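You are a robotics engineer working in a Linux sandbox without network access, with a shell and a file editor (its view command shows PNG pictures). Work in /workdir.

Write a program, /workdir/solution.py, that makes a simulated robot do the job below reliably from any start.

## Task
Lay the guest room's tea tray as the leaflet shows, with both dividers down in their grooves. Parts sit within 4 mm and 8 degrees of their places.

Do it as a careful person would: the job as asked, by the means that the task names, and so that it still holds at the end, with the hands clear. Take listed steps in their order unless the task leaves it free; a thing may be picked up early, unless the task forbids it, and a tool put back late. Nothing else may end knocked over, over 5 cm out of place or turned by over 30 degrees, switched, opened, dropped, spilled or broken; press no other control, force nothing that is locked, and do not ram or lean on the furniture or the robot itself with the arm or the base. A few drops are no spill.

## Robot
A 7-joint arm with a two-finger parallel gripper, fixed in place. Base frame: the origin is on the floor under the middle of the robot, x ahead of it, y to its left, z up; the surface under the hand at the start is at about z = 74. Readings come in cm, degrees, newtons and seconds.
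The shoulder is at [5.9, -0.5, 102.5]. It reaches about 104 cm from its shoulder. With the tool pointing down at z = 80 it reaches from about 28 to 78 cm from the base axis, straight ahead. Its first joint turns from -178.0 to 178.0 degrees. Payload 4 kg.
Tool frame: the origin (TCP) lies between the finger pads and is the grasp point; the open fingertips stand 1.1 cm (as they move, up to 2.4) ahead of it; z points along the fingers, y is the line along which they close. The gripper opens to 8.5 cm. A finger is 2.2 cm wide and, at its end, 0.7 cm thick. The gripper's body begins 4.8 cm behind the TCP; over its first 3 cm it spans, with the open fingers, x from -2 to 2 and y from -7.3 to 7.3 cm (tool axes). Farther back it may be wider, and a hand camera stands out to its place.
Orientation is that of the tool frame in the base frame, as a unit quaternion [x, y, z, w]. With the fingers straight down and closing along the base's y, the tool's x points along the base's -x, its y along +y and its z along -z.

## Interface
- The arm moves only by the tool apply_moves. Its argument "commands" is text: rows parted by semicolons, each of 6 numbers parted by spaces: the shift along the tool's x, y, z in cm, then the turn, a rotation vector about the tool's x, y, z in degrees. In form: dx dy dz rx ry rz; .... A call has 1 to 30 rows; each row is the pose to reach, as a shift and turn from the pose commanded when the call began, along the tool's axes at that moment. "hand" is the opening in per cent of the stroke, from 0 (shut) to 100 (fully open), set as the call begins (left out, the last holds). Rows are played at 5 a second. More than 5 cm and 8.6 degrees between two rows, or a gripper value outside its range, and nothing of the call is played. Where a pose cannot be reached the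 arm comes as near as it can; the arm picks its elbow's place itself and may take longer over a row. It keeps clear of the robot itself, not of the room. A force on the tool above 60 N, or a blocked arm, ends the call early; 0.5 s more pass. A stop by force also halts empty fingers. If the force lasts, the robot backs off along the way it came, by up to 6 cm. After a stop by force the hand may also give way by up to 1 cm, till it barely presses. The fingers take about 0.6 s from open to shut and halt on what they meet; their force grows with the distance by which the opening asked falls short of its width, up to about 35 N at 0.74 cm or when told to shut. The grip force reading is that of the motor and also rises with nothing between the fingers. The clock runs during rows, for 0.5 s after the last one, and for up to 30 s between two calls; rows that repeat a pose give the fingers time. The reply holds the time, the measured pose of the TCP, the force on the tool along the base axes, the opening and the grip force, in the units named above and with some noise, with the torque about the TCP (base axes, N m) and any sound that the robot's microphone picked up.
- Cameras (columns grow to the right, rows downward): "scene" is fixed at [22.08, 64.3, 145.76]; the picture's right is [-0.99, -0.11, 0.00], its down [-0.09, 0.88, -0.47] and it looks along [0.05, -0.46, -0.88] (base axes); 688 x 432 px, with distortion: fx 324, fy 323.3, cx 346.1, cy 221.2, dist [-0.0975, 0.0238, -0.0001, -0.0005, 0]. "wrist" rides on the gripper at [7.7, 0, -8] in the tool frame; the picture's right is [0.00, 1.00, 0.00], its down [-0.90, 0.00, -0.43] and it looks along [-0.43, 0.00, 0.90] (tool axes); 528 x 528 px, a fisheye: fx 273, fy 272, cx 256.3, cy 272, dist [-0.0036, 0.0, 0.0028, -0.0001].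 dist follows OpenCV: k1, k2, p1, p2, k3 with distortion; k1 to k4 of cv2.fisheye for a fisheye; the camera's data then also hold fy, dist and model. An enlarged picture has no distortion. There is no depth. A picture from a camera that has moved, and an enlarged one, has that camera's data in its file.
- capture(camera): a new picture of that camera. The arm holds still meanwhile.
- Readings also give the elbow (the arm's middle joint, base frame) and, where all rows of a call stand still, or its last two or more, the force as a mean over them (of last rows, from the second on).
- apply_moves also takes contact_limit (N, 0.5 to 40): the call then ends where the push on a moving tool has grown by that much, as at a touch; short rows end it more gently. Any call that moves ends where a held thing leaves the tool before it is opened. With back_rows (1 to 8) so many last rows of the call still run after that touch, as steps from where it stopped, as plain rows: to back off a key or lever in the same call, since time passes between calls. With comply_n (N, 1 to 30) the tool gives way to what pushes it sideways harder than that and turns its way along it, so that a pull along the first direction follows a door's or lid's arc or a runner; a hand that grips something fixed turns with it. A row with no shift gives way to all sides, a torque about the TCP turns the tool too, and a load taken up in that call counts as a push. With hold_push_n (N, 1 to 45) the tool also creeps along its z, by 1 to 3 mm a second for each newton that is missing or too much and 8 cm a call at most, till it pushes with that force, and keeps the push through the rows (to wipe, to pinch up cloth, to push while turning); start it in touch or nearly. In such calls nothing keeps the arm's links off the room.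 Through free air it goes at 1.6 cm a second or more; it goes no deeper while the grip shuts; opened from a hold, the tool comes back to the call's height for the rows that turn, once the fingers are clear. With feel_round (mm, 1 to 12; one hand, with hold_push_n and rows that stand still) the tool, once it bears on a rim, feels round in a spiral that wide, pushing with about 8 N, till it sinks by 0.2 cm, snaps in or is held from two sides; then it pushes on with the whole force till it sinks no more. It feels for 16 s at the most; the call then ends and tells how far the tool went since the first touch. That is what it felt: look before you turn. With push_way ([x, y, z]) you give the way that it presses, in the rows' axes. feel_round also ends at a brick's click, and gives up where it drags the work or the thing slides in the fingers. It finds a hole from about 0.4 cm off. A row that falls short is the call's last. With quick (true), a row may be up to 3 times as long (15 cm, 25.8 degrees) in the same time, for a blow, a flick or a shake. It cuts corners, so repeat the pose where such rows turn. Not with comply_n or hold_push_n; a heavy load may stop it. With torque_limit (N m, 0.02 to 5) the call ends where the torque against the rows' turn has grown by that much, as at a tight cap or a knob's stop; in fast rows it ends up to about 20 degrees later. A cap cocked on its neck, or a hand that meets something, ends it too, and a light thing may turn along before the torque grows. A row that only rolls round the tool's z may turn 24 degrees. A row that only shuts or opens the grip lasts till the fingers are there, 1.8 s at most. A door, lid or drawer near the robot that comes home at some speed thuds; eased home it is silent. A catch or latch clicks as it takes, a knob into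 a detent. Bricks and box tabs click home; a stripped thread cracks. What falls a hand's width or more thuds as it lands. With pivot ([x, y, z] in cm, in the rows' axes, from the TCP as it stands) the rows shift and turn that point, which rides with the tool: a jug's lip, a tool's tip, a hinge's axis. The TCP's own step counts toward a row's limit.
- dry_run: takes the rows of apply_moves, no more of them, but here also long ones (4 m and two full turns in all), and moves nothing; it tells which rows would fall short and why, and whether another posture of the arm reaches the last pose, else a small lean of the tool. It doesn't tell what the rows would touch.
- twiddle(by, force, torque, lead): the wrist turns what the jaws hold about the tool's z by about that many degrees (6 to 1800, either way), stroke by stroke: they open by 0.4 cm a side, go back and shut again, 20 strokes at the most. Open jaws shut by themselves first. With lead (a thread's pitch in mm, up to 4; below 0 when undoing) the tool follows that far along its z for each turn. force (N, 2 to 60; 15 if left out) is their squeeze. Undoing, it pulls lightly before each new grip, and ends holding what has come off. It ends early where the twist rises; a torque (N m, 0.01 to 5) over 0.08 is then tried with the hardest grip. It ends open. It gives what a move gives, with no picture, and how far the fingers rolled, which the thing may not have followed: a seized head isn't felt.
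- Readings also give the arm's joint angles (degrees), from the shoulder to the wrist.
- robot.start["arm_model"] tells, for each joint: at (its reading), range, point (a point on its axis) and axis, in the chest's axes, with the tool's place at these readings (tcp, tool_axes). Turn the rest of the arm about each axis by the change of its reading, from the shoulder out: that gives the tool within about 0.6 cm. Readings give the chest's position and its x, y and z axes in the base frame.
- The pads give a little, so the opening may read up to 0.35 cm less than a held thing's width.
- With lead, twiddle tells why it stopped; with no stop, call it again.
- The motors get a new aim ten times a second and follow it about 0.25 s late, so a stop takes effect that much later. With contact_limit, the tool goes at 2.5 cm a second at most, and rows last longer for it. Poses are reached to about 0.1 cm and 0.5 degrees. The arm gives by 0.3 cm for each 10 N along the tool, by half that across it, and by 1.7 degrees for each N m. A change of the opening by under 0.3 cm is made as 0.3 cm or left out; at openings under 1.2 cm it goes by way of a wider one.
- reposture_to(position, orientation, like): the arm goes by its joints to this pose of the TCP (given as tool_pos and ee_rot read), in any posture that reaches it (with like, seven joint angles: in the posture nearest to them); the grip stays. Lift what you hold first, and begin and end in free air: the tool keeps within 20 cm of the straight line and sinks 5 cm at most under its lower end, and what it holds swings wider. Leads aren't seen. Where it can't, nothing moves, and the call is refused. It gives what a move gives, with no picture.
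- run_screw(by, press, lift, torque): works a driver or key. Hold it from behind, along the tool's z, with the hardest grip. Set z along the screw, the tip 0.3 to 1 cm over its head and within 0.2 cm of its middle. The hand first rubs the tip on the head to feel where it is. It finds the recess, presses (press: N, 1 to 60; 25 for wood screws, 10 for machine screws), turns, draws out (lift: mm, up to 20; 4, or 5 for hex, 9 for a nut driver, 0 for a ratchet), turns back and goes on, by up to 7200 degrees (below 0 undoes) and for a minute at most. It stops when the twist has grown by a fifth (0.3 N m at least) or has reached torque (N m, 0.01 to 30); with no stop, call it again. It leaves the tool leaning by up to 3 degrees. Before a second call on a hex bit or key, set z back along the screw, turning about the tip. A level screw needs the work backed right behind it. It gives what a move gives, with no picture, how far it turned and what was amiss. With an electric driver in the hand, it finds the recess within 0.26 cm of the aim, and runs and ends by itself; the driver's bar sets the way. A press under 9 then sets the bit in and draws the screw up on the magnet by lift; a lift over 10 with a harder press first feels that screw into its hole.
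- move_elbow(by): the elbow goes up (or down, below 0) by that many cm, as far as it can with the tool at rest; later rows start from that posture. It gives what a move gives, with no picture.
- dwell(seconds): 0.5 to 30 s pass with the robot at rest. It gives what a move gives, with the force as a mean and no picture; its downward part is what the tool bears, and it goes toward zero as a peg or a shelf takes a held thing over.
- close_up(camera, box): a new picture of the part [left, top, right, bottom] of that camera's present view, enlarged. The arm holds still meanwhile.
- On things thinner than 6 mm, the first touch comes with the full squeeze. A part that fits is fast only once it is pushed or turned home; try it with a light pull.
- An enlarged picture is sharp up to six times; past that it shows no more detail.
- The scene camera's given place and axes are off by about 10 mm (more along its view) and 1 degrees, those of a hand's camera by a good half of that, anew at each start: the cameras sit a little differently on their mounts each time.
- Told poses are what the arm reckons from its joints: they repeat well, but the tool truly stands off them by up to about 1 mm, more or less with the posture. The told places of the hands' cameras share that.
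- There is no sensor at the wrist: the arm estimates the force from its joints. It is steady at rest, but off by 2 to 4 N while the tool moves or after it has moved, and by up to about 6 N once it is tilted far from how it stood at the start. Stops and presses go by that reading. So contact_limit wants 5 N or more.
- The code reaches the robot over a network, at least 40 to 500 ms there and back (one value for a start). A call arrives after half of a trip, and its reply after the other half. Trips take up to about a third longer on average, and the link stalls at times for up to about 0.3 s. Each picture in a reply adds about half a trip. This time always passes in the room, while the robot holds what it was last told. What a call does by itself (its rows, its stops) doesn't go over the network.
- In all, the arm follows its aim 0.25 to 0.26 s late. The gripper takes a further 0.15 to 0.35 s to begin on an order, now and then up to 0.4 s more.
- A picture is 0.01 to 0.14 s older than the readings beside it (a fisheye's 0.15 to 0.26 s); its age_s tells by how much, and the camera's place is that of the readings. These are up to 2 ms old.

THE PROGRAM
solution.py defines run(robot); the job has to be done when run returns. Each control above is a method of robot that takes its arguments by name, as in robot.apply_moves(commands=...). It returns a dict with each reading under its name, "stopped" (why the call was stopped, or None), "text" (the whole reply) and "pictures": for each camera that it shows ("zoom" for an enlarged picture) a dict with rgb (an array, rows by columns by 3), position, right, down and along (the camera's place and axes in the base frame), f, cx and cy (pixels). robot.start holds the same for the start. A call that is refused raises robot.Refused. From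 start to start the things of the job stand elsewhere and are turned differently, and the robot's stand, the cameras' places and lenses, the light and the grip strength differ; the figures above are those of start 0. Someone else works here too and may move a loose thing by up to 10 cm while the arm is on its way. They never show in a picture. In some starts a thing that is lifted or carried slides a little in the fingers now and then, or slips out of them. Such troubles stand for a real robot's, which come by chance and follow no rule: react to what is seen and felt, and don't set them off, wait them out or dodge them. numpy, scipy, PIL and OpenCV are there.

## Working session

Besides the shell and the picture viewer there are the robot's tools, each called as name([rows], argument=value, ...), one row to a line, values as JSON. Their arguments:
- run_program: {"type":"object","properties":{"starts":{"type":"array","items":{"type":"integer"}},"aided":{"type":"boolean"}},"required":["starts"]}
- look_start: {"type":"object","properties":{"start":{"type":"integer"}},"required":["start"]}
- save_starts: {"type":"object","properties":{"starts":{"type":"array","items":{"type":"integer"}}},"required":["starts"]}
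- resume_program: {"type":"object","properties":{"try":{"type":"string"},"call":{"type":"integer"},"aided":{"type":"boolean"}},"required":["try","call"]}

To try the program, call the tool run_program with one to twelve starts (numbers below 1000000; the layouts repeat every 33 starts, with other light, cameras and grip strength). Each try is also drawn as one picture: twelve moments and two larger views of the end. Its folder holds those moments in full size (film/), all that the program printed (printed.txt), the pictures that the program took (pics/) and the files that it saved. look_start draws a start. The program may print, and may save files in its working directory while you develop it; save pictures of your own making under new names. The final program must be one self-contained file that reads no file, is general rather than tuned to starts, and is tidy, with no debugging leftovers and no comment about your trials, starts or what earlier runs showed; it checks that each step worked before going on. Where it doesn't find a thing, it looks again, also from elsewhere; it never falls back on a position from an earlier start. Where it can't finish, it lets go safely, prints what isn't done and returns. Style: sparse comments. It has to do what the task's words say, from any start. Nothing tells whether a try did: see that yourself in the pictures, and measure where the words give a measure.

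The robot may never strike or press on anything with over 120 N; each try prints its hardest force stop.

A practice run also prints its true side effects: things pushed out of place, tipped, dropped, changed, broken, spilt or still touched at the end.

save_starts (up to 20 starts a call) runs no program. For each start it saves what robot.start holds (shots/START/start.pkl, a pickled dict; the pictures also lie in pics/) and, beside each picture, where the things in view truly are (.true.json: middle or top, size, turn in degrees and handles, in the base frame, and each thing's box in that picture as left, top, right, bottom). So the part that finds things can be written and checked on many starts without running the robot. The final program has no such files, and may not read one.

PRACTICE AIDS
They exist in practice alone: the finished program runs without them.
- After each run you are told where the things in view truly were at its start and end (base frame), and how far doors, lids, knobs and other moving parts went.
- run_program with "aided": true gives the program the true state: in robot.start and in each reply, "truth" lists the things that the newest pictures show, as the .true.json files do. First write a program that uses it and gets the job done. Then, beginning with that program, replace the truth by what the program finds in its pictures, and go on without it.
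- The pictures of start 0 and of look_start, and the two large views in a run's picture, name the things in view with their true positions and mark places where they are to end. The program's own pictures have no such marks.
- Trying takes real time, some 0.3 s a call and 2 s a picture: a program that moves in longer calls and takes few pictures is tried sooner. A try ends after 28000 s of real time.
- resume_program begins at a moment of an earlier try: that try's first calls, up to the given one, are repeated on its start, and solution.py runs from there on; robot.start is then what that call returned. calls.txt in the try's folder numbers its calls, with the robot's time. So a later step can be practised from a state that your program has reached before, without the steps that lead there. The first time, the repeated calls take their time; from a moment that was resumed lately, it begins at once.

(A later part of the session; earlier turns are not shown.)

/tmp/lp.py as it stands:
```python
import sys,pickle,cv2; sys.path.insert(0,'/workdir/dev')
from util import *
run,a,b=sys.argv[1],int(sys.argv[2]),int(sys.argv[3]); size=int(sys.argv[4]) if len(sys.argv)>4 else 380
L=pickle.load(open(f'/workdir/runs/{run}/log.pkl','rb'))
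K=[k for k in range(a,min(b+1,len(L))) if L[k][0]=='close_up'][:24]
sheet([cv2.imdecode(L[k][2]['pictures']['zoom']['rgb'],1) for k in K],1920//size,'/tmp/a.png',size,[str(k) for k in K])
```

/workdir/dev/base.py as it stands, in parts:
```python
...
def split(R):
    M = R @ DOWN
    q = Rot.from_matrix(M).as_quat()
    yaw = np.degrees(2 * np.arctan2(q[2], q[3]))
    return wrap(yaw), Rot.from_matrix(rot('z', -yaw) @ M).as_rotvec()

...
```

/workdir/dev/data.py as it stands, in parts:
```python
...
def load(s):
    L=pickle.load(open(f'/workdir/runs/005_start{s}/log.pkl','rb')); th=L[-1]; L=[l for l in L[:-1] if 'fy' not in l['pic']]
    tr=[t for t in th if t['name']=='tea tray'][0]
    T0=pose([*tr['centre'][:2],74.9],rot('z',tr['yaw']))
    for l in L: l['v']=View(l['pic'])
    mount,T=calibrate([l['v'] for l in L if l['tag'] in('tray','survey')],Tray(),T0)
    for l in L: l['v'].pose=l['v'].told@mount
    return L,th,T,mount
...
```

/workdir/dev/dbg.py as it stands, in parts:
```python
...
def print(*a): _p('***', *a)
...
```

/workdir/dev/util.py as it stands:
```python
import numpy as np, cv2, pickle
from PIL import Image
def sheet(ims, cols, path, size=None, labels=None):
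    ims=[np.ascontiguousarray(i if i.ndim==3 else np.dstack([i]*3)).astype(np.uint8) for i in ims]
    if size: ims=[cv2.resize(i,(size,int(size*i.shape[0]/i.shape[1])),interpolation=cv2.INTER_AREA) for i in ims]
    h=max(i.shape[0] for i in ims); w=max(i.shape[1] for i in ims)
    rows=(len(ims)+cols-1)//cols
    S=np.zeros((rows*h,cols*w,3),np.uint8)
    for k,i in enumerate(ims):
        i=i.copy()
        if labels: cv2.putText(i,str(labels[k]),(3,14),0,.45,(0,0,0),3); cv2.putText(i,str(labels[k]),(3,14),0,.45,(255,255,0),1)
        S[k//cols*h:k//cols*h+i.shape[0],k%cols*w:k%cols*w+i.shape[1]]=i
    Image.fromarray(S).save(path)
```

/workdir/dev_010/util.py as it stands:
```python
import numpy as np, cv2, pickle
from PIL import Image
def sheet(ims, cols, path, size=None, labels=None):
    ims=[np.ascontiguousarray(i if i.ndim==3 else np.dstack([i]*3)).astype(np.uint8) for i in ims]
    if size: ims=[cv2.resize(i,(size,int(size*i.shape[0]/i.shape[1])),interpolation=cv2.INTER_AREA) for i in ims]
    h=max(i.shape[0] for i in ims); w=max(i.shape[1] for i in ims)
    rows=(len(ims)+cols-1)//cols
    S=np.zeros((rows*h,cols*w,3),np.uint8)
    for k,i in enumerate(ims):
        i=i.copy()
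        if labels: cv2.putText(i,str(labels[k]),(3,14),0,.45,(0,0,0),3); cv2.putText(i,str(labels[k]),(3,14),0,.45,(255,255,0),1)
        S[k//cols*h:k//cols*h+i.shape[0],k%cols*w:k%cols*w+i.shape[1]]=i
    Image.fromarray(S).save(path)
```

run_program(starts=[0,1,3,7,11,14], aided=true)

```text
start 0: the program ran to its end; ended at 654 s after 305 calls; force stops 0; side effects: none; picture: runs/013_start0/film.png
truly, at the start (base frame, cm): divider middle [25.6, 57.1, 78.0], turned -45.0 degrees; small cup middle [16.9, 47.0, 78.1], turned 130.0 degrees; milk pot middle [30.0, 62.4, 76.2], turned -114.0 degrees; biscuit carton middle [18.1, 63.8, 75.8], turned 60.0 degrees; divider middle [28.1, 54.6, 78.0], turned -45.0 degrees; small cup middle [60.5, 22.0, 78.1], turned -75.0 degrees; milk pot middle [43.9, 8.4, 76.2], turned 64.0 degrees; biscuit carton middle [52.0, 4.0, 75.8], turned 94.0 degrees; tea stick carton middle [57.2, 9.1, 79.3], turned 23.0 degrees; coffee stick carton middle [12.2, 57.5, 79.3], turned -50.0 degrees; sugar stick carton middle [54.2, 16.5, 79.3], turned 57.0 degrees; tea tray middle [37.5, 34.6, 77.4], turned -45.0 degrees; blue work board middle [35.7, 32.9, 75.4], turned -45.0 degrees
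truly, at the end (base frame, cm): divider middle [43.5, 37.0, 79.4], turned -45.0 degrees; small cup middle [25.9, 39.4, 79.2], turned 135.0 degrees; milk pot middle [32.9, 47.5, 77.0], turned 179.0 degrees; biscuit carton middle [32.3, 32.7, 76.8], turned 45.0 degrees; divider middle [39.7, 40.6, 79.4], turned 135.0 degrees; small cup middle [42.3, 23.0, 79.2], turned -45.0 degrees; milk pot middle [50.3, 30.0, 77.0], turned 82.0 degrees; biscuit carton middle [35.7, 29.3, 76.8], turned 46.0 degrees; tea stick carton middle [37.9, 42.4, 81.3], turned 136.0 degrees; coffee stick carton middle [41.6, 38.7, 81.3], turned -45.0 degrees; sugar stick carton middle [45.3, 35.1, 81.3], turned -45.0 degrees; tea tray middle [37.5, 34.6, 77.4], turned -45.0 degrees; blue work board middle [35.7, 32.9, 75.4], turned -45.0 degrees; tea tray leaflet middle [60.0, 55.2, 87.3], turned -41.0 degrees; towel middle [80.6, 25.0, 76.4], its own corners [[85.0, 35.2, 74.3], [90.0, 25.0, 74.3], [82.2, 12.7, 76.9], [74.5, 33.0, 74.5]], 24% lying open
 25    59 *** drops {np.str_('sugar'): np.float64(0.7390067037807575), np.str_('milk'): np.float64(0.9309869622907215), np.str_('divider'): np.float64(0.3106939579955039)}
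 27    62 *** dropped divider [-14.67 6.96 7.10 | 0.0 0.2 -179.7]
 29    65 *** left divider: the divider slipped out
124   273 *** dropped sugar [6.83 5.28 13.87 | -0.1 -0.0 173.4]
126   276 *** sugar carton: the sugar carton slipped out
153   335 *** sugar carton: the sugar carton is no longer there
210   466 *** dropped milk [12.41 5.75 5.25 | 0.0 -0.0 60.0]
212   469 *** right milk pot: the milk pot slipped out
305   654 *** The tray is laid.

start 1: the program ran to its end; ended at 751 s after 360 calls; force stops 0; side effects: none; picture: runs/013_start1/film.png
truly, at the start (base frame, cm): divider middle [29.1, 60.7, 78.0], turned -45.0 degrees; small cup middle [21.3, 53.1, 78.1], turned -58.0 degrees; milk pot middle [36.8, 61.9, 76.2], turned -37.0 degrees; biscuit carton middle [24.8, 28.4, 75.8], turned 176.0 degrees; divider middle [31.7, 58.1, 78.0], turned -45.0 degrees; small cup middle [64.1, 25.6, 78.1], turned -75.0 degrees; milk pot middle [45.6, 10.5, 76.2], turned -37.0 degrees; biscuit carton middle [54.9, 5.2, 75.8], turned -170.0 degrees; tea stick carton middle [60.6, 12.1, 79.3], turned 69.0 degrees; coffee stick carton middle [11.2, 46.7, 79.3], turned 84.0 degrees; sugar stick carton middle [66.9, 14.6, 79.3], turned -37.0 degrees; tea tray middle [41.0, 38.2, 77.4], turned -45.0 degrees; blue work board middle [39.2, 36.4, 75.4], turned -45.0 degrees
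truly, at the end (base frame, cm): divider middle [46.9, 40.5, 79.4], turned -45.0 degrees; small cup middle [21.3, 53.1, 78.1], turned -58.0 degrees; milk pot middle [35.3, 55.7, 76.6], turned -112.0 degrees; biscuit carton middle [35.8, 36.3, 76.8], turned -135.0 degrees; divider middle [43.3, 44.0, 79.4], turned -45.0 degrees; small cup middle [64.1, 25.6, 78.1], turned -75.0 degrees; milk pot middle [53.9, 33.4, 77.0], turned -22.0 degrees; biscuit carton middle [39.3, 33.0, 76.8], turned -136.0 degrees; tea stick carton middle [41.4, 45.9, 81.3], turned 135.0 degrees; coffee stick carton middle [45.0, 42.5, 81.3], turned 133.0 degrees; sugar stick carton middle [48.8, 38.6, 81.3], turned -45.0 degrees; tea tray middle [41.0, 38.2, 77.4], turned -45.0 degrees; blue work board middle [39.2, 36.4, 75.4], turned -45.0 degrees
hort: out of reach
257   604 *** right milk pot: the arm stopped short: out of reach
319   710 *** left cup: the arm stopped short: out of reach
324   715 *** left cup: the arm stopped short: out of reach
329   720 *** left cup: the arm stopped short: out of reach
334   725 *** left cup: the arm stopped short: out of reach
339   730 *** left cup: the arm stopped short: out of reach
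344   736 *** left cup: the arm stopped short: out of reach
349   741 *** left cup: the arm stopped short: out of reach
354   745 *** right cup: the arm stopped short: out of reach
359   750 *** right cup: the arm stopped short: out of reach
360   751 *** Not done: coffee carton, left milk pot, left cup, right cup

start 3: the program ran to its end; ended at 1052 s after 451 calls; force stops 0; side effects: none; picture: runs/013_start3/film.png
truly, at the start (base frame, cm): divider middle [29.1, 60.7, 78.0], turned -45.0 degrees; small cup middle [14.0, 43.0, 78.1], turned -45.0 degrees; milk pot middle [17.8, 68.4, 76.2], turned -31.0 degrees; biscuit carton middle [23.5, 47.9, 75.8], turned 17.0 degrees; divider middle [31.7, 58.1, 78.0], turned -45.0 degrees; small cup middle [68.6, 18.8, 78.1], turned 113.0 degrees; milk pot middle [46.3, 13.8, 76.2], turned -45.0 degrees; biscuit carton middle [50.1, 8.2, 75.8], turned 7.0 degrees; tea stick carton middle [62.6, 12.1, 79.3], turned 84.0 degrees; coffee stick carton middle [16.4, 61.0, 79.3], turned 67.0 degrees; sugar stick carton middle [55.9, 17.3, 79.3], turned -119.0 degrees
truly, at the end (base frame, cm): divider middle [46.9, 40.5, 79.4], turned -45.0 degrees; small cup middle [29.4, 43.0, 79.2], turned 135.0 degrees; milk pot middle [16.7, 67.1, 76.2], turned -32.0 degrees; biscuit carton middle [35.9, 36.3, 76.8], turned 44.0 degrees; divider middle [43.3, 44.2, 79.4], turned -45.0 degrees; small cup middle [45.9, 26.6, 79.2], turned -45.0 degrees; milk pot middle [53.9, 33.4, 77.0], turned -30.0 degrees; biscuit carton middle [39.2, 33.0, 76.8], turned 45.0 degrees; tea stick carton middle [41.3, 46.0, 81.3], turned -45.0 degrees; coffee stick carton middle [34.5, 50.3, 78.2], turned 153.0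 degrees; sugar stick carton middle [48.8, 38.7, 81.3], turned -45.0 degrees; tea tray middle [41.0, 38.2, 77.4], turned -45.0 degrees; blue work board middle [39.2, 36.4, 75.4], turned -45.0 degrees; tea tray leaflet middle [63.8, 60.6, 87.3], turned -37.0 degrees; towel middle [84.2, 28.6, 76.4], its own corners [[88.5, 38.7, 74.3], [93.5, 28.6, 74.3], [85.7, 16.3, 76.9], [78.0, 36.6, 74.5]], 24% lying open
arton: something has been moved
208   533 *** coffee carton: something has been moved
249   636 *** left milk pot: the arm stopped short with its load
262   665 *** left milk pot: the arm stopped short with its load
275   695 *** left milk pot: the arm stopped short with its load
288   724 *** left milk pot: the arm stopped short with its load
301   754 *** left milk pot: the arm stopped short with its load
314   783 *** left milk pot: the arm stopped short with its load
327   813 *** left milk pot: the arm stopped short with its load
398   951 *** dropped cup [-12.93 -7.17 7.44 | 0.3 0.1 -141.7]
400   953 *** left cup: the cup slipped out
451  1052 *** Not done: coffee carton, left milk pot

start 7: the program ran to its end; ended at 626 s after 334 calls; force stops 0; side effects: none; picture: runs/013_start7/film.png
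truly, at the start (base frame, cm): divider middle [32.7, 64.2, 78.0], turned -45.0 degrees; small cup middle [23.3, 53.8, 78.1], turned 69.0 degrees; milk pot middle [21.1, 63.6, 76.2], turned -49.0 degrees; biscuit carton middle [15.4, 67.3, 75.8], turned 22.0 degrees; divider middle [35.2, 61.7, 78.0], turned -45.0 degrees; small cup middle [73.0, 29.2, 78.1], turned 118.0 degrees; milk pot middle [49.9, 17.3, 76.2], turned -45.0 degrees; biscuit carton middle [59.4, 13.2, 75.8], turned -85.0 degrees; tea stick carton middle [63.0, 18.3, 79.3], turned 47.0 degrees; coffee stick carton middle [30.1, 75.7, 79.3], turned 139.0 degrees; sugar stick carton middle [64.1, 26.2, 79.3], turned 166.0 degrees; tea tray middle [44.5, 41.7, 77.4], turned -45.0 degrees; blue work board middle [42.8, 40.0, 75.4], turned -45.0 degrees
truly, at the end (base frame, cm): divider middle [50.5, 44.1, 79.4], turned 135.0 degrees; small cup middle [32.9, 46.6, 79.2], turned 135.0 degrees; milk pot middle [40.0, 54.6, 77.0], turned -71.0 degrees; biscuit carton middle [39.4, 39.9, 76.8], turned 45.0 degrees; divider middle [46.8, 47.8, 79.4], turned -45.0 degrees; small cup middle [49.4, 30.1, 79.2], turned -45.0 degrees; milk pot middle [57.4, 37.0, 77.0], turned -24.0 degrees; biscuit carton middle [42.7, 36.5, 76.8], turned -135.0 degrees; tea stick carton middle [45.1, 49.4, 81.3], turned -45.0 degrees; coffee stick carton middle [48.6, 45.7, 81.3], turned 135.0 degrees; sugar stick carton middle [52.3, 42.1, 81.3], turned 135.0 degrees; tea tray middle [44.5, 41.7, 77.4], turned -45.0 degrees; blue work board middle [42.8, 40.0, 75.4], turned -45.0 degrees; tea tray leaflet middle [64.5, 64.7, 87.3], turned -39.0 degrees
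2 *** drops {np.str_('tea'): np.float64(0.9257271293296105), np.str_('biscuit'): np.float64(0.6973321851223291), np.str_('divider'): np.float64(0.42091009676353963)}
 46    91 *** dropped divider [-11.98 6.81 8.62 | -0.8 -1.2 -179.6]
 48    93 *** right divider: the divider slipped out
 84   168 *** dropped tea [-5.16 5.82 13.88 | -0.4 -0.3 -180.0]
 86   171 *** tea carton: the tea carton slipped out
170   334  INSPECT sugar carton BAD [-0.27 -0.09 -0.00 | -0.0 0.0 179.3] 0.92/329 tray [-0.01 -0.02 0.00 | -0.0 -0.0 -0.1] 0.84/520
237   455 *** dropped biscuit [-10.94 -4.33 6.20 | -0.2 -0.2 84.9]
239   457 *** left biscuit carton: the biscuit carton slipped out
334   626 *** The tray is laid.

start 11: the program ran to its end; ended at 736 s after 355 calls; force stops 0; side effects: none; picture: runs/013_start11/film.png
truly, at the start (base frame, cm): divider middle [32.7, 57.1, 78.0], turned -45.0 degrees; small cup middle [34.4, 21.9, 78.1], turned -45.0 degrees; milk pot middle [15.5, 60.0, 76.2], turned -3.0 degrees; biscuit carton middle [24.3, 31.3, 75.8], turned 137.0 degrees; divider middle [35.2, 54.6, 78.0], turned -45.0 degrees; small cup middle [68.8, 21.6, 78.1], turned 13.0 degrees; milk pot middle [51.3, 10.3, 76.2], turned 134.0 degrees; biscuit carton middle [62.9, 4.2, 75.8], turned 14.0 degrees; tea stick carton middle [66.5, 10.8, 79.3], turned 52.0 degrees; coffee stick carton middle [12.5, 49.7, 79.3], turned -32.0 degrees; sugar stick carton middle [60.7, 16.2, 79.3], turned -154.0 degrees; tea tray middle [44.5, 34.6, 77.4], turned -45.0 degrees; blue work board middle [42.8, 32.9, 75.4], turned -45.0 degrees
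truly, at the end (base frame, cm): divider middle [50.6, 36.9, 79.4], turned -45.0 degrees; small cup middle [33.0, 39.5, 79.2], turned 135.0 degrees; milk pot middle [39.9, 47.5, 77.0], turned -28.0 degrees; biscuit carton middle [39.3, 32.8, 76.8], turned 45.0 degrees; divider middle [46.9, 40.6, 79.4], turned -45.0 degrees; small cup middle [49.4, 23.0, 79.2], turned -45.0 degrees; milk pot middle [57.4, 30.0, 77.0], turned -93.0 degrees; biscuit carton middle [42.7, 29.4, 76.8], turned 45.0 degrees; tea stick carton middle [45.0, 42.6, 81.3], turned -44.0 degrees; coffee stick carton middle [48.7, 38.8, 81.3], turned -45.0 degrees; sugar stick carton middle [52.3, 35.0, 81.3], turned -45.0 degrees; tea tray middle [44.5, 34.7, 77.4], turned -45.0 degrees; blue work board middle [42.8, 32.9, 75.4], turned -45.0 degrees; tea tray leaflet middle [66.7, 57.9, 87.3], turned -47.0 degrees; towel middle [87.7, 25.0, 76.4], its own corners [[92.1, 35.2, 74.3], [97.0, 25.0, 74.3], [89.3, 12.7, 76.9], [81.5, 33.0, 74.5]], 24% lying open
str_('tea'): np.float64(0.7122331569245597), np.str_('coffee'): np.float64(0.33237169237511177), np.str_('milk'): np.float64(0.622399341823691)}
 65   134 *** dropped tea [3.15 4.20 14.12 | -0.1 0.0 161.7]
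 67   136 *** tea carton: the tea carton slipped out
 82   172 *** tea carton: the tea carton was not caught
 97   209 *** tea carton: the tea carton was not caught
112   246 *** tea carton: the tea carton was not caught
168   372 *** dropped coffee [-22.21 -5.99 8.13 | -0.2 -0.1 -170.8]
170   374 *** coffee carton: the coffee carton slipped out
244   527 *** dropped milk [14.34 2.10 5.23 | 0.1 0.1 56.8]
246   529 *** right milk pot: the milk pot slipped out
355   736 *** The tray is laid.

start 14: the program ran to its end; ended at 698 s after 340 calls; force stops 0; side effects: none; picture: runs/013_start14/film.png
truly, at the start (base frame, cm): divider middle [32.7, 57.1, 78.0], turned -45.0 degrees; small cup middle [26.5, 52.5, 78.1], turned -53.0 degrees; milk pot middle [24.3, 29.3, 76.2], turned -41.0 degrees; biscuit carton middle [33.0, 23.7, 75.8], turned -24.0 degrees; divider middle [35.2, 54.6, 78.0], turned -45.0 degrees; small cup middle [69.6, 22.0, 78.1], turned 46.0 degrees; milk pot middle [56.1, 10.7, 76.2], turned 47.0 degrees; biscuit carton middle [51.3, 6.5, 75.8], turned 103.0 degrees; tea stick carton middle [75.8, 17.5, 79.3], turned 166.0 degrees; coffee stick carton middle [23.2, 66.9, 79.3], turned 122.0 degrees; sugar stick carton middle [60.0, 18.2, 79.3], turned -162.0 degrees; tea tray middle [44.5, 34.6, 77.4], turned -45.0 degrees
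truly, at the end (base frame, cm): divider middle [50.5, 37.0, 79.4], turned -45.0 degrees; small cup middle [28.0, 45.2, 77.8], turned -177.0 degrees; milk pot middle [39.9, 47.5, 77.0], turned -43.0 degrees; biscuit carton middle [39.4, 32.8, 76.8], turned 45.0 degrees; divider middle [46.9, 40.6, 79.4], turned -45.0 degrees; small cup middle [49.4, 23.1, 79.2], turned -45.0 degrees; milk pot middle [57.4, 30.1, 77.0], turned 42.0 degrees; biscuit carton middle [42.7, 29.4, 76.8], turned 46.0 degrees; tea stick carton middle [45.0, 42.4, 81.3], turned -45.0 degrees; coffee stick carton middle [48.7, 38.8, 81.3], turned 135.0 degrees; sugar stick carton middle [52.3, 35.0, 81.3], turned 135.0 degrees; tea tray middle [44.5, 34.6, 77.4], turned -45.0 degrees; blue work board middle [42.8, 32.9, 75.4], turned -45.0 degrees; tea tray leaflet middle [67.9, 55.7, 87.3], turned -53.0 degrees; towel middle [87.7, 25.0, 76.4], its own corners [[92.1, 35.2, 74.3], [97.0, 25.0, 74.3], [89.3, 12.7, 76.9], [81.5, 33.0, 74.5]], 24% lying open
 *** dropped divider [-2.63 5.82 10.03 | -0.1 -0.0 179.9]
 29    59 *** left divider: the divider slipped out
 84   163 *** dropped tea [9.20 7.37 12.28 | -0.0 -0.5 -168.7]
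 86   165 *** tea carton: the tea carton slipped out
255   481 *** dropped cup [-15.55 -3.14 7.53 | -0.1 -0.4 -122.8]
257   483 *** left cup: the cup slipped out
268   518 *** left cup: the arm stopped short: out of reach
274   529 *** left cup: the cup is no longer there
286   569 *** left cup: the cup is no longer there
297   607 *** left cup: the arm stopped short: out of reach
302   618 *** left cup: the arm stopped short: out of reach
308   628 *** left cup: the cup is no longer there
340   698 *** Not done: left cup
```

```bash
cd /workdir; cp -r dev dev_013; ls -la runs/013*/log.pkl; awk '$1>=70' runs/013_start1/trace.txt | cut -c1-175 | head -150
```

```text
-rw-r--r-- 1 agent agent 40594658 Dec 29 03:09 runs/013_start0/log.pkl
-rw-r--r-- 1 agent agent 48544689 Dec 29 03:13 runs/013_start1/log.pkl
-rw-r--r-- 1 agent agent 38109806 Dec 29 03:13 runs/013_start11/log.pkl
-rw-r--r-- 1 agent agent 40299412 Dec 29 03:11 runs/013_start14/log.pkl
-rw-r--r-- 1 agent agent 46972456 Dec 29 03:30 runs/013_start3/log.pkl
-rw-r--r-- 1 agent agent 41231157 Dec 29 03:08 runs/013_start7/log.pkl
 74   153  INSPECT right divider OK [-0.04 0.04 0.00 | 0.0 -0.0 -179.9] 0.92/141 tray [-0.02 0.00 0.01 | 0.0 -0.0 -0.0] 0.94/454
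 76   156  plan tea carton cost 1/0 w 4.6 gap 0.90 lean 0 0 twist 56 83 to [-5.20 5.80 6.40 | 0.0 0.0 180.0] 0.2s
 79   164  refit tea carton [32.30 -4.62 4.41 | -0.0 -0.0 113.7] 0.92/177
 82   170  picked open 4.55 force 7.8 inhand [-0.01 0.00 0.02 | -0.4 -0.3 0.0]
 84   176  inhand [-0.03 -0.08 0.07 | -0.6 -0.8 0.3] 0.80 F 7.4 0.1s
 85   177  lined [-0.01 -0.06 0.06 | -0.1 -0.1 -0.2] tray [0.06 0.04 0.00 | -0.0 -0.0 0.1] 0.87/251
 87   184  lowered 0.08 [0.02 0.00 0.08 | -0.0 0.0 -0.2] [-0.4, -0.3, -0.1]
 93   194  INSPECT tea carton OK [0.12 -0.03 -0.00 | 0.0 0.0 178.6] 0.88/311 tray [0.04 0.00 0.01 | 0.0 0.0 0.1] 0.93/556
 95   198  plan coffee carton cost 3/0 w 4.6 gap 0.90 lean 0 0 twist 0 88 to [0.00 5.80 6.40 | 0.0 0.0 180.0] 0.1s
 98   204  refit coffee carton [-27.07 -15.07 4.40 | -0.0 -0.0 129.0] 0.92/177
101   210  picked open 4.55 force 8.5 inhand [-0.04 0.00 -0.09 | 0.0 -0.2 0.3]
103   216    SOUND ['heard: thud']
103   218 *** dropped coffee [0.01 5.78 13.98 | -0.3 0.1 179.9]
105   220 *** coffee carton: the coffee carton slipped out
112   233  search coffee carton [-21.50 7.84 3.70 | -86.7 90.0 93.2] 0.45 0.55 11.7s
114   248  refit coffee carton None 0.40/118
114   248 *** coffee carton: something has been moved
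121   262  search coffee carton [-7.14 3.95 4.30 | 90.0 -0.0 87.3] 0.69 0.59 16.7s
123   282  plan none 0.0s
123   282  plan none 4.1s
123   282 *** coffee carton: the coffee carton cannot be taken where it lies
130   300  search coffee carton None False 14.7s
136   324  search coffee carton [-24.59 4.81 6.40 | -180.0 -0.0 90.1] 0.53 0.70 6.2s
138   334  refit coffee carton None 0.31/52
138   334 *** coffee carton: something has been moved
145   348  search coffee carton [-12.30 6.76 4.55 | 176.8 2.4 91.8] 0.54 0.48 21.2s
147   372  plan none 0.0s
147   372  plan coffee carton cost 235/36 w 4.6 gap 0.90 lean 45 45 twist -20 -80 to [25.01 -5.47 1.72 | -48.9 90.0 86.1] 7.2s
150   387  refit coffee carton None 0.09/52
150   387 *** coffee carton: the coffee carton is no longer there
157   406  search coffee carton [7.54 3.97 4.30 | 90.0 -0.0 89.4] 0.51 0.46 12.4s
159   424  refit coffee carton None 0.46/103
159   424 *** coffee carton: something has been moved
166   434  search coffee carton [7.14 23.44 0.84 | -118.8 83.8 56.5] 0.58 0.47 10.3s
168   450  plan none 0.0s
168   450  plan none 0.2s
168   450 *** coffee carton: the coffee carton cannot be taken where it lies
175   459  search coffee carton [-0.36 8.38 3.70 | 146.4 90.0 -34.6] 0.65 0.57 21.9s
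177   486  plan sugar carton cost 1/0 w 4.6 gap 0.90 lean 0 0 twist -51 -87 to [5.20 5.80 6.40 | 0.0 0.0 180.0] 0.1s
180   492  refit sugar carton [34.94 1.56 4.41 | -0.0 -0.0 -172.1] 0.87/177
183   497  picked open 4.55 force 8.6 inhand [0.01 0.00 0.01 | 0.1 -0.1 -0.1]
185   503  inhand [0.02 0.01 -0.05 | 0.2 0.2 -0.3] 0.89 F 8.1 0.1s
186   504  lined [-0.02 -0.06 -0.01 | 0.0 -0.1 -0.2] tray [-0.04 -0.00 0.00 | -0.0 0.0 -0.0] 0.85/242
188   511  lowered -0.00 [-0.02 -0.05 -0.00 | 0.1 0.1 -0.2] [1.2, -0.2, -1.7]
194   520  INSPECT sugar carton OK [0.01 0.04 -0.00 | 0.0 -0.0 179.8] 0.91/301 tray [0.01 -0.01 0.01 | -0.0 -0.0 -0.0] 0.81/435
196   522  plan milk pot cost 10/0 w 3.8 gap 0.90 lean 7 7 twist -35 -78 to [-12.40 5.80 2.05 | 0.0 0.0 0.0] 0.5s
199   528  refit milk pot [-19.65 13.79 1.25 | 0.0 -0.0 45.0] 0.87/67
202   533  picked open 3.8 force 17.4 inhand [-0.01 -0.01 0.01 | 0.0 -0.0 -0.4]
204   537 *** dropped milk [-13.32 6.80 5.53 | 0.0 0.4 5.8]
206   540 *** left milk pot: the milk pot slipped out
213   553  search milk pot [-16.38 8.31 1.70 | -0.0 80.0 -179.9] 0.91 0.77 0.8s
215   559  plan milk pot cost 116/20 w 3.8 gap 0.90 lean 22 60 twist 57 -119 to [-12.40 5.80 2.05 | 0.0 0.0 20.0] 0.2s
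217   562 *** left milk pot: the arm stopped short: out of reach
220   565  plan milk pot cost 119/20 w 3.8 gap 0.90 lean 29 52 twist 54 -117 to [-12.40 5.80 2.05 | 0.0 0.0 20.0] 0.2s
222   567 *** left milk pot: the arm stopped short: out of reach
225   570  plan milk pot cost 119/20 w 3.8 gap 0.90 lean 29 52 twist 54 -117 to [-12.40 5.80 2.05 | 0.0 0.0 20.0] 0.2s
227   572 *** left milk pot: the arm stopped short: out of reach
230   575  plan milk pot cost 119/20 w 3.8 gap 0.90 lean 29 52 twist 54 -117 to [-12.40 5.80 2.05 | 0.0 0.0 20.0] 0.2s
232   577 *** left milk pot: the arm stopped short: out of reach
235   580  plan milk pot cost 119/20 w 3.8 gap 0.90 lean 29 52 twist 53 -117 to [-12.40 5.80 2.05 | 0.0 0.0 20.0] 0.2s
237   582 *** left milk pot: the arm stopped short: out of reach
240   584  plan milk pot cost 119/20 w 3.8 gap 0.90 lean 29 52 twist 54 -117 to [-12.40 5.80 2.05 | 0.0 0.0 20.0] 0.2s
242   587 *** left milk pot: the arm stopped short: out of reach
245   591  plan milk pot cost 0/0 w 3.8 gap 0.90 lean 0 0 twist 75 70 to [12.40 5.80 2.05 | 0.0 0.0 60.0] 0.5s
247   594 *** right milk pot: the arm stopped short: out of reach
250   596  plan milk pot cost 0/0 w 3.8 gap 0.90 lean 0 0 twist 95 90 to [12.40 5.80 2.05 | 0.0 0.0 60.0] 0.5s
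252   599 *** right milk pot: the arm stopped short: out of reach
255   601  plan milk pot cost 0/0 w 3.8 gap 0.90 lean 0 0 twist 95 90 to [12.40 5.80 2.05 | 0.0 0.0 60.0] 0.4s
257   604 *** right milk pot: the arm stopped short: out of reach
260   606  plan milk pot cost 0/0 w 3.8 gap 0.90 lean 0 0 twist -85 -90 to [12.40 5.80 2.05 | 0.0 0.0 60.0] 0.5s
263   614  refit milk pot [22.75 -16.31 1.25 | 0.0 -0.0 44.8] 0.91/78
266   619  picked open 3.71 force 17.2 inhand [0.01 -0.02 -0.01 | 0.0 -0.2 -0.1]
268   624  inhand [-0.02 -0.04 -0.03 | -0.8 -0.5 -0.1] 0.87 F 17.0 0.1s
269   625  lined [0.04 0.01 0.01 | -0.4 0.3 0.5] tray [-0.02 0.03 0.00 | -0.0 -0.0 -0.5] 0.72/115
271   629  lowered -0.00 [-0.03 -0.06 0.30 | 0.1 0.3 -0.1] [0.7, -0.2, -2.5]
277   639  INSPECT right milk pot OK [0.04 -0.10 -0.00 | -0.0 -0.0 60.0] 0.91/126 tray [-0.03 0.01 0.00 | -0.0 -0.0 -0.1] 0.81/228
279   642  plan biscuit carton cost 2/0 w 3.0 gap 0.90 lean 0 0 twist -61 -6 to [-2.40 -5.00 1.90 | 0.0 0.0 -90.0] 0.1s
282   647  refit biscuit carton [-4.59 -18.45 0.91 | -0.0 0.0 -139.3] 0.84/102
285   653  picked open 2.93 force 6.9 inhand [0.01 0.00 -0.07 | -0.1 0.1 -0.2]
287   656  inhand [0.02 0.03 -0.17 | -0.7 -0.3 0.1] 0.88 F 7.5 0.1s
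288   658  lined [0.05 -0.04 -0.06 | -0.0 -0.2 0.2] tray [0.03 -0.01 0.00 | -0.0 -0.0 0.0] 0.75/130
290   662  lowered -0.05 [0.03 -0.02 0.25 | -0.0 -0.2 -0.4] [-0.4, -0.3, -0.8]
296   671  INSPECT left biscuit carton OK [0.04 -0.06 0.00 | -0.0 0.0 179.5] 0.91/194 tray [0.03 -0.00 0.01 | -0.0 0.0 -0.1] 0.85/360
298   672  plan biscuit carton cost 23/0 w 3.0 gap 0.90 lean 0 0 twist 4 0 to [2.40 -5.00 1.90 | 0.0 0.0 -90.0] 0.1s
301   679  refit biscuit carton [33.05 -13.51 0.91 | -0.0 0.0 -125.4] 0.93/102
304   684  picked open 2.93 force 8.6 inhand [-0.05 0.00 0.01 | -0.1 0.1 0.2]
306   689  inhand [-0.02 0.06 -0.04 | -0.6 -1.1 0.5] 0.87 F 7.9 0.1s
307   691  lined [-0.04 0.00 0.03 | -0.1 0.3 -0.3] tray [0.05 -0.01 0.00 | -0.0 -0.0 -0.1] 0.66/108
309   695  lowered -0.04 [-0.10 0.05 0.41 | -0.2 -0.2 -0.4] [0.1, 0.1, -2.0]
315   703  INSPECT right biscuit carton OK [0.11 -0.04 0.00 | -0.0 -0.0 178.9] 0.91/191 tray [-0.01 0.01 0.01 | -0.0 -0.0 -0.1] 0.85/364
317   705  plan cup cost 7/0 w 5.7 gap 0.90 lean 0 0 twist 47 -104 to [-9.80 -4.80 4.30 | 0.0 0.0 180.0] 0.1s
319   710 *** left cup: the arm stopped short: out of reach
322   712  plan cup cost 7/0 w 5.7 gap 0.90 lean 0 0 twist 46 -104 to [-9.80 -4.80 4.30 | 0.0 0.0 180.0] 0.1s
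324   715 *** left cup: the arm stopped short: out of reach
327   717  plan cup cost 7/0 w 5.7 gap 0.90 lean 0 0 twist 46 -104 to [-9.80 -4.80 4.30 | 0.0 0.0 180.0] 0.1s
329   720 *** left cup: the arm stopped short: out of reach
332   722  plan cup cost 7/0 w 5.7 gap 0.90 lean 0 0 twist 46 -104 to [-9.80 -4.80 4.30 | 0.0 0.0 180.0] 0.1s
334   725 *** left cup: the arm stopped short: out of reach
337   728  plan cup cost 7/0 w 5.7 gap 0.90 lean 0 0 twist 46 -104 to [-9.80 -4.80 4.30 | 0.0 0.0 180.0] 0.1s
339   730 *** left cup: the arm stopped short: out of reach
342   733  plan cup cost 7/0 w 5.7 gap 0.90 lean 0 0 twist 46 -104 to [-9.80 -4.80 4.30 | 0.0 0.0 180.0] 0.0s
344   736 *** left cup: the arm stopped short: out of reach
347   738  plan cup cost 7/0 w 5.7 gap 0.90 lean 0 0 twist 46 -104 to [-9.80 -4.80 4.30 | 0.0 0.0 180.0] 0.1s
349   741 *** left cup: the arm stopped short: out of reach
352   743  plan cup cost 1/0 w 5.7 gap 0.90 lean 0 0 twist 80 99 to [9.80 -4.80 4.30 | 0.0 0.0 0.0] 0.0s
354   745 *** right cup: the arm stopped short: out of reach
357   748  plan cup cost 1/0 w 5.7 gap 0.90 lean 0 0 twist 80 99 to [9.80 -4.80 4.30 | 0.0 0.0 0.0] 0.0s
359   750 *** right cup: the arm stopped short: out of reach
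360   751 *** Not done: coffee carton, left milk pot, left cup, right cup
```

```bash
cd /workdir; cat > /tmp/calls.py <<'E'
import sys,pickle
run,a,b=sys.argv[1],int(sys.argv[2]),int(sys.argv[3])
L=pickle.load(open(f'/workdir/runs/{run}/log.pkl','rb'))
for k in range(a,min(b+1,len(L))):
    n,kw,r=L[k]
    if 'tool_pos' in r:
        rows=kw.get('commands','').split(';'); print(k,n[:3],'t%.1f'%r['time'],len(rows),'rows',{x:y for x,y in kw.items() if x!='commands'},r['tool_pos'],'F',r['ft_force'],'open',r['opening'],r['gripper_force'],'J',r['joint angles'],(r['stopped'] or '')[:90], [l for l in r['text'].split('\n') if 'heard' in l or 'short' in l or 'limit' in l] or '')
    else: print(k,n)
E
python3 /tmp/calls.py 013_start1 205 224;  python3 /tmp/calls.py 013_start1 313 325; python3 - <<'E'
import pickle
L=pickle.load(open('/workdir/runs/013_start1/log.pkl','rb'))
print(L[217][2]['text']); print(L[217][1]); print(L[319][2]['text']); print(L[319][1]);print(L[0][2]['arm_model'])
E
python3 /tmp/lp.py 013_start1 105 138 384
```

```text
205 app t538.2 2 rows {} [36.34, 52.4, 82.1] F [-0.4, -0.9, -0.9] open 4.15 0.0 J [34.8, 81.0, -91.5, 69.8, -91.4, -97.2, 66.8]  
206 app t539.5 1 rows {'hand': 55.3} [36.34, 52.4, 82.1] F [-0.3, -0.6, -1.0] open 4.67 0.2 J [34.9, 80.9, -91.4, 69.7, -91.4, -97.2, 66.4]  
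207 app t541.6 7 rows {} [35.4, 52.6, 90.03] F [1.3, 0.6, -2.6] open 4.67 0.1 J [36.7, 72.5, -90.8, 65.0, -98.9, -100.5, 68.8]  
208 app t545.6 28 rows {} [35.37, 52.51, 94.73] F [-0.1, 0.4, -1.7] open 4.67 0.1 J [38.0, 74.5, -104.1, 58.7, -93.3, -110.7, 175.4]  ['out of reach, approached as far as the arm can: row 16 (row 16: joint 7 at its end (1 is at the shoulder); short by 0.3 cm and 6.0 degrees)']
209 close_up
210 app t548.4 9 rows {} [36.95, 53.27, 97.84] F [1.1, 1.2, -1.6] open 4.67 0.1 J [39.1, 67.4, -92.3, 47.6, -105.6, -106.8, 150.2]  
211 close_up
212 app t553.0 18 rows {} [36.94, 51.56, 97.97] F [-0.5, 0.3, -2.3] open 4.67 0.0 J [35.9, 62.1, -81.3, 52.4, -117.5, -100.4, 34.2]  
213 close_up
214 app t559.1 30 rows {} [36.35, 53.88, 97.59] F [-1.2, -0.2, -2.3] open 4.67 0.1 J [42.3, 75.7, -114.5, 47.3, -84.4, -117.5, 175.2]  ['out of reach, approached as far as the arm can: row 20 (row 20: joint 6, 7 at its end (1 is at the shoulder); short by 0.1 cm and 4.0 degrees)']
215 close_up
216 app t561.1 1 rows {'hand': 65.9} [36.31, 53.92, 97.68] F [-1.7, -0.3, -1.6] open 5.57 0.1 J [42.4, 75.6, -114.4, 47.2, -84.5, -117.5, 175.6]  
217 app t562.5 13 rows {} [36.18, 53.94, 97.62] F [0.4, 0.0, -2.1] open 5.57 0.1 J [42.2, 75.7, -114.4, 48.2, -84.5, -117.3, 175.4]  ['out of reach, approached as far as the arm can: row 2 (row 2: joint 6, 7 at its end (1 is at the shoulder); short by 0.8 cm and 6.0 degrees)']
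218 app t563.5 7 rows {} [36.04, 53.85, 98.88] F [-0.3, 0.8, -3.0] open 5.57 0.1 J [42.7, 74.3, -114.3, 46.7, -84.9, -118.0, 175.5]  ['out of reach, approached as far as the arm can: row 2 (row 2: joint 6, 7 at its end (1 is at the shoulder); short by 1.4 cm and 0.0 degrees)']
219 app t564.6 12 rows {} [35.96, 53.8, 98.91] F [0.1, 0.4, -2.7] open 5.57 0.1 J [42.4, 74.4, -114.3, 48.0, -84.9, -117.8, 175.2]  ['out of reach, approached as far as the arm can: row 2 (row 2: joint 6, 7 at its end (1 is at the shoulder); short by 0.2 cm and 7.0 degrees)']
220 close_up
221 app t566.3 1 rows {'hand': 65.9} [35.95, 53.81, 98.9] F [0.1, 0.4, -2.6] open 5.57 0.0 J [42.4, 74.4, -114.3, 47.9, -84.9, -117.8, 175.2]  
222 app t567.4 14 rows {} [35.73, 53.78, 98.79] F [0.3, 0.2, -2.0] open 5.57 0.0 J [42.7, 74.4, -114.0, 48.0, -84.9, -118.1, 175.4]  ['out of reach, approached as far as the arm can: row 2 (row 2: joint 6, 7 at its end (1 is at the shoulder); short by 0.8 cm and 5.0 degrees)']
223 app t568.5 7 rows {} [35.53, 53.68, 100.05] F [-0.2, 0.0, -2.8] open 5.57 0.1 J [42.7, 72.4, -112.1, 47.4, -87.1, -117.6, 175.5]  ['out of reach, approached as far as the arm can: row 2 (row 2: joint 6, 7 at its end (1 is at the shoulder); short by 1.4 cm and 0.0 degrees)']
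224 app t569.6 12 rows {} [35.47, 53.63, 100.08] F [-0.8, 0.4, -2.9] open 5.57 0.0 J [42.6, 72.5, -112.1, 47.7, -87.2, -117.6, 175.3]  ['out of reach, approached as far as the arm can: row 2 (row 2: joint 6, 7 at its end (1 is at the shoulder); short by 0.2 cm and 7.0 degrees)']
313 close_up
314 app t703.1 17 rows {} [38.75, 34.3, 90.69] F [0.8, 1.1, -1.3] open 3.36 0.1 J [13.0, 85.0, -117.6, 92.0, -96.4, -117.3, 175.2]  ['out of reach, approached as far as the arm can: row 9 (row 9: joint 6, 7 at its end (1 is at the shoulder); short by 0.0 cm and 4.0 degrees)']
315 close_up
316 app t704.9 12 rows {} [38.37, 34.48, 91.82] F [0.3, 0.5, -2.0] open 3.36 0.1 J [13.5, 83.6, -117.9, 91.4, -97.5, -117.6, 175.2]  ['out of reach, approached as far as the arm can: row 3 (row 3: joint 6, 7 at its end (1 is at the shoulder); short by 3.1 cm and 7.0 degrees)']
317 close_up
318 app t707.3 1 rows {'hand': 88.2} [38.37, 34.48, 91.8] F [0.3, 0.5, -2.0] open 7.51 0.0 J [13.5, 83.6, -117.9, 91.4, -97.5, -117.6, 175.2]  
319 app t709.5 12 rows {} [25.34, 48.81, 91.19] F [0.2, 0.2, -1.5] open 7.51 0.1 J [38.9, 84.5, -117.0, 80.7, -90.9, -117.6, 175.1]  ['out of reach, approached as far as the arm can: row 7 (row 7: joint 6, 7 at its end (1 is at the shoulder); short by 3.9 cm and 3.0 degrees)']
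320 app t710.8 7 rows {} [25.13, 48.64, 94.5] F [1.1, 0.9, -2.8] open 7.51 0.1 J [38.9, 79.9, -116.1, 78.2, -94.9, -117.5, 175.6]  ['out of reach, approached as far as the arm can: row 3 (row 3: joint 6, 7 at its end (1 is at the shoulder); short by 0.8 cm and 0.0 degrees)']
321 app t712.1 11 rows {} [25.06, 48.57, 95.13] F [1.6, 0.7, -1.3] open 7.51 0.0 J [39.0, 79.3, -116.3, 77.7, -95.4, -117.8, 175.7]  ['out of reach, approached as far as the arm can: row 3 (row 3: joint 6, 7 at its end (1 is at the shoulder); short by 1.2 cm and 7.0 degrees)']
322 close_up
323 app t713.9 1 rows {'hand': 88.2} [25.07, 48.57, 95.13] F [1.6, 0.6, -1.2] open 7.51 0.0 J [39.0, 79.3, -116.3, 77.7, -95.4, -117.8, 175.7]  
324 app t715.0 8 rows {} [24.48, 49.19, 95.1] F [-0.6, 0.7, -1.5] open 7.51 0.0 J [39.7, 79.1, -116.0, 77.7, -95.1, -117.0, 175.3]  ['out of reach, approached as far as the arm can: row 2 (row 2: joint 6, 7 at its end (1 is at the shoulder); short by 1.7 cm and 2.0 degrees)']
325 app t716.0 7 rows {} [24.32, 49.03, 97.07] F [-0.4, 0.8, -2.2] open 7.51 0.1 J [40.0, 76.9, -116.4, 76.0, -96.6, -117.9, 175.6]  ['out of reach, approached as far as the arm can: row 2 (row 2: joint 6, 7 at its end (1 is at the shoulder); short by 0.7 cm and 0.0 degrees)']
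time: 562.5
tool_pos: [36.18, 53.94, 97.62]
ee_rot: [0.722, 0.691, 0.003, 0.0]
ft_force: [0.4, 0.0, -2.1]
torque: [-0.01, 0.16, 0.13]
opening: 5.57
gripper_force: 0.1
joint angles: [42.2, 75.7, -114.4, 48.2, -84.5, -117.3, 175.4]
elbow: [37.0, 26.21, 113.5]
out of reach, approached as far as the arm can: row 2 (row 2: joint 6, 7 at its end (1 is at the shoulder); short by 0.8 cm and 6.0 degrees)
joints allow a turn about the tool's z of: [350.0, 0.0]
chest position: [0.01, -0.01, 102.47]
chest axes: [[1.0, 0.0, 0.0], [0.0, 1.0, 0.0], [0.0, 0.0, 1.0]]
{'commands': '0.000 0.000 0.000 0.000 0.000 0.000; 0.480 -0.781 0.002 -2.589 -1.009 -5.530; 0.960 -1.560 1.206 -5.081 -2.268 -11.053; 1.440 -2.338 2.410 -7.462 -3.773 -16.563; 1.920 -3.116 3.613 -9.722 -5.520 -22.053; 2.400 -3.894 4.817 -11.846 -7.505 -27.517; 2.880 -4.672 6.021 -13.823 -9.723 -32.947; 3.359 -5.450 7.225 -15.638 -12.169 -38.336; 3.839 -6.228 8.428 -17.280 -14.839 -43.678; 3.839 -6.225 9.630 -17.280 -14.839 -43.678; 3.539 -5.328 11.944 -17.280 -14.839 -43.678; 3.238 -4.432 14.258 -17.280 -14.839 -43.678; 3.238 -4.432 14.258 -17.280 -14.839 -43.678'}
time: 709.5
tool_pos: [25.34, 48.81, 91.19]
ee_rot: [0.529, 0.849, 0.002, 0.002]
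ft_force: [0.2, 0.2, -1.5]
torque: [-0.07, -0.03, 0.17]
opening: 7.51
gripper_force: 0.1
joint angles: [38.9, 84.5, -117.0, 80.7, -90.9, -117.6, 175.1]
elbow: [39.5, 25.2, 106.99]
out of reach, approached as far as the arm can: row 7 (row 7: joint 6, 7 at its end (1 is at the shoulder); short by 3.9 cm and 3.0 degrees)
joints allow a turn about the tool's z of: [360.0, 0.0]
chest position: [0.01, -0.01, 102.47]
chest axes: [[1.0, 0.0001, 0.0], [-0.0001, 1.0, 0.0], [0.0, 0.0, 1.0]]
{'commands': '0.000 0.000 0.000 0.000 0.000 0.000; 3.397 -1.844 -0.013 0.046 0.006 -2.639; 6.794 -3.690 0.140 0.091 0.015 -5.277; 10.191 -5.535 0.293 0.137 0.026 -7.916; 13.588 -7.380 0.446 0.181 0.039 -10.554; 16.985 -9.225 0.599 0.226 0.053 -13.193; 20.383 -11.071 0.751 0.270 0.070 -15.831; 23.780 -12.916 0.904 0.313 0.089 -18.470; 23.780 -12.917 1.070 0.313 0.089 -18.470; 23.781 -12.931 3.569 0.313 0.089 -18.470; 23.783 -12.945 6.069 0.313 0.089 -18.470; 23.783 -12.945 6.069 0.313 0.089 -18.470'}
{'at': [62.38, 16.8, -1.28, 83.92, 0.36, 79.35, 116.34], 'range': [[-175.0, 175.0], [-126.0, 126.0], [-175.0, 175.0], [2.0, 145.0], [-175.0, 175.0], [-117.0, 117.0], [-175.0, 175.0]], 'point': [[6.0, 0.0, -12.84], [6.48, -0.25, 0.0], [9.86, 4.84, 20.14], [12.11, 10.51, 40.28], [20.62, 29.15, 36.42], [25.22, 38.49, 34.45], [25.19, 38.48, 17.7]], 'axis': [[0.0, 0.0, 1.0], [-0.886, 0.4637, 0.0], [-0.134, -0.2561, -0.9573], [-0.8957, 0.4446, 0.0065], [-0.4358, -0.8807, 0.1858], [-0.8963, 0.4435, 0.0003], [0.0007, 0.0008, 1.0]], 'slides': [False, False, False, False, False, False, False], 'tcp': [25.18, 38.47, 3.5], 'tool_axes': [[-1.0, -0.0001, 0.0007], [-0.0001, 1.0, -0.0008], [-0.0007, -0.0008, -1.0]]}
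```

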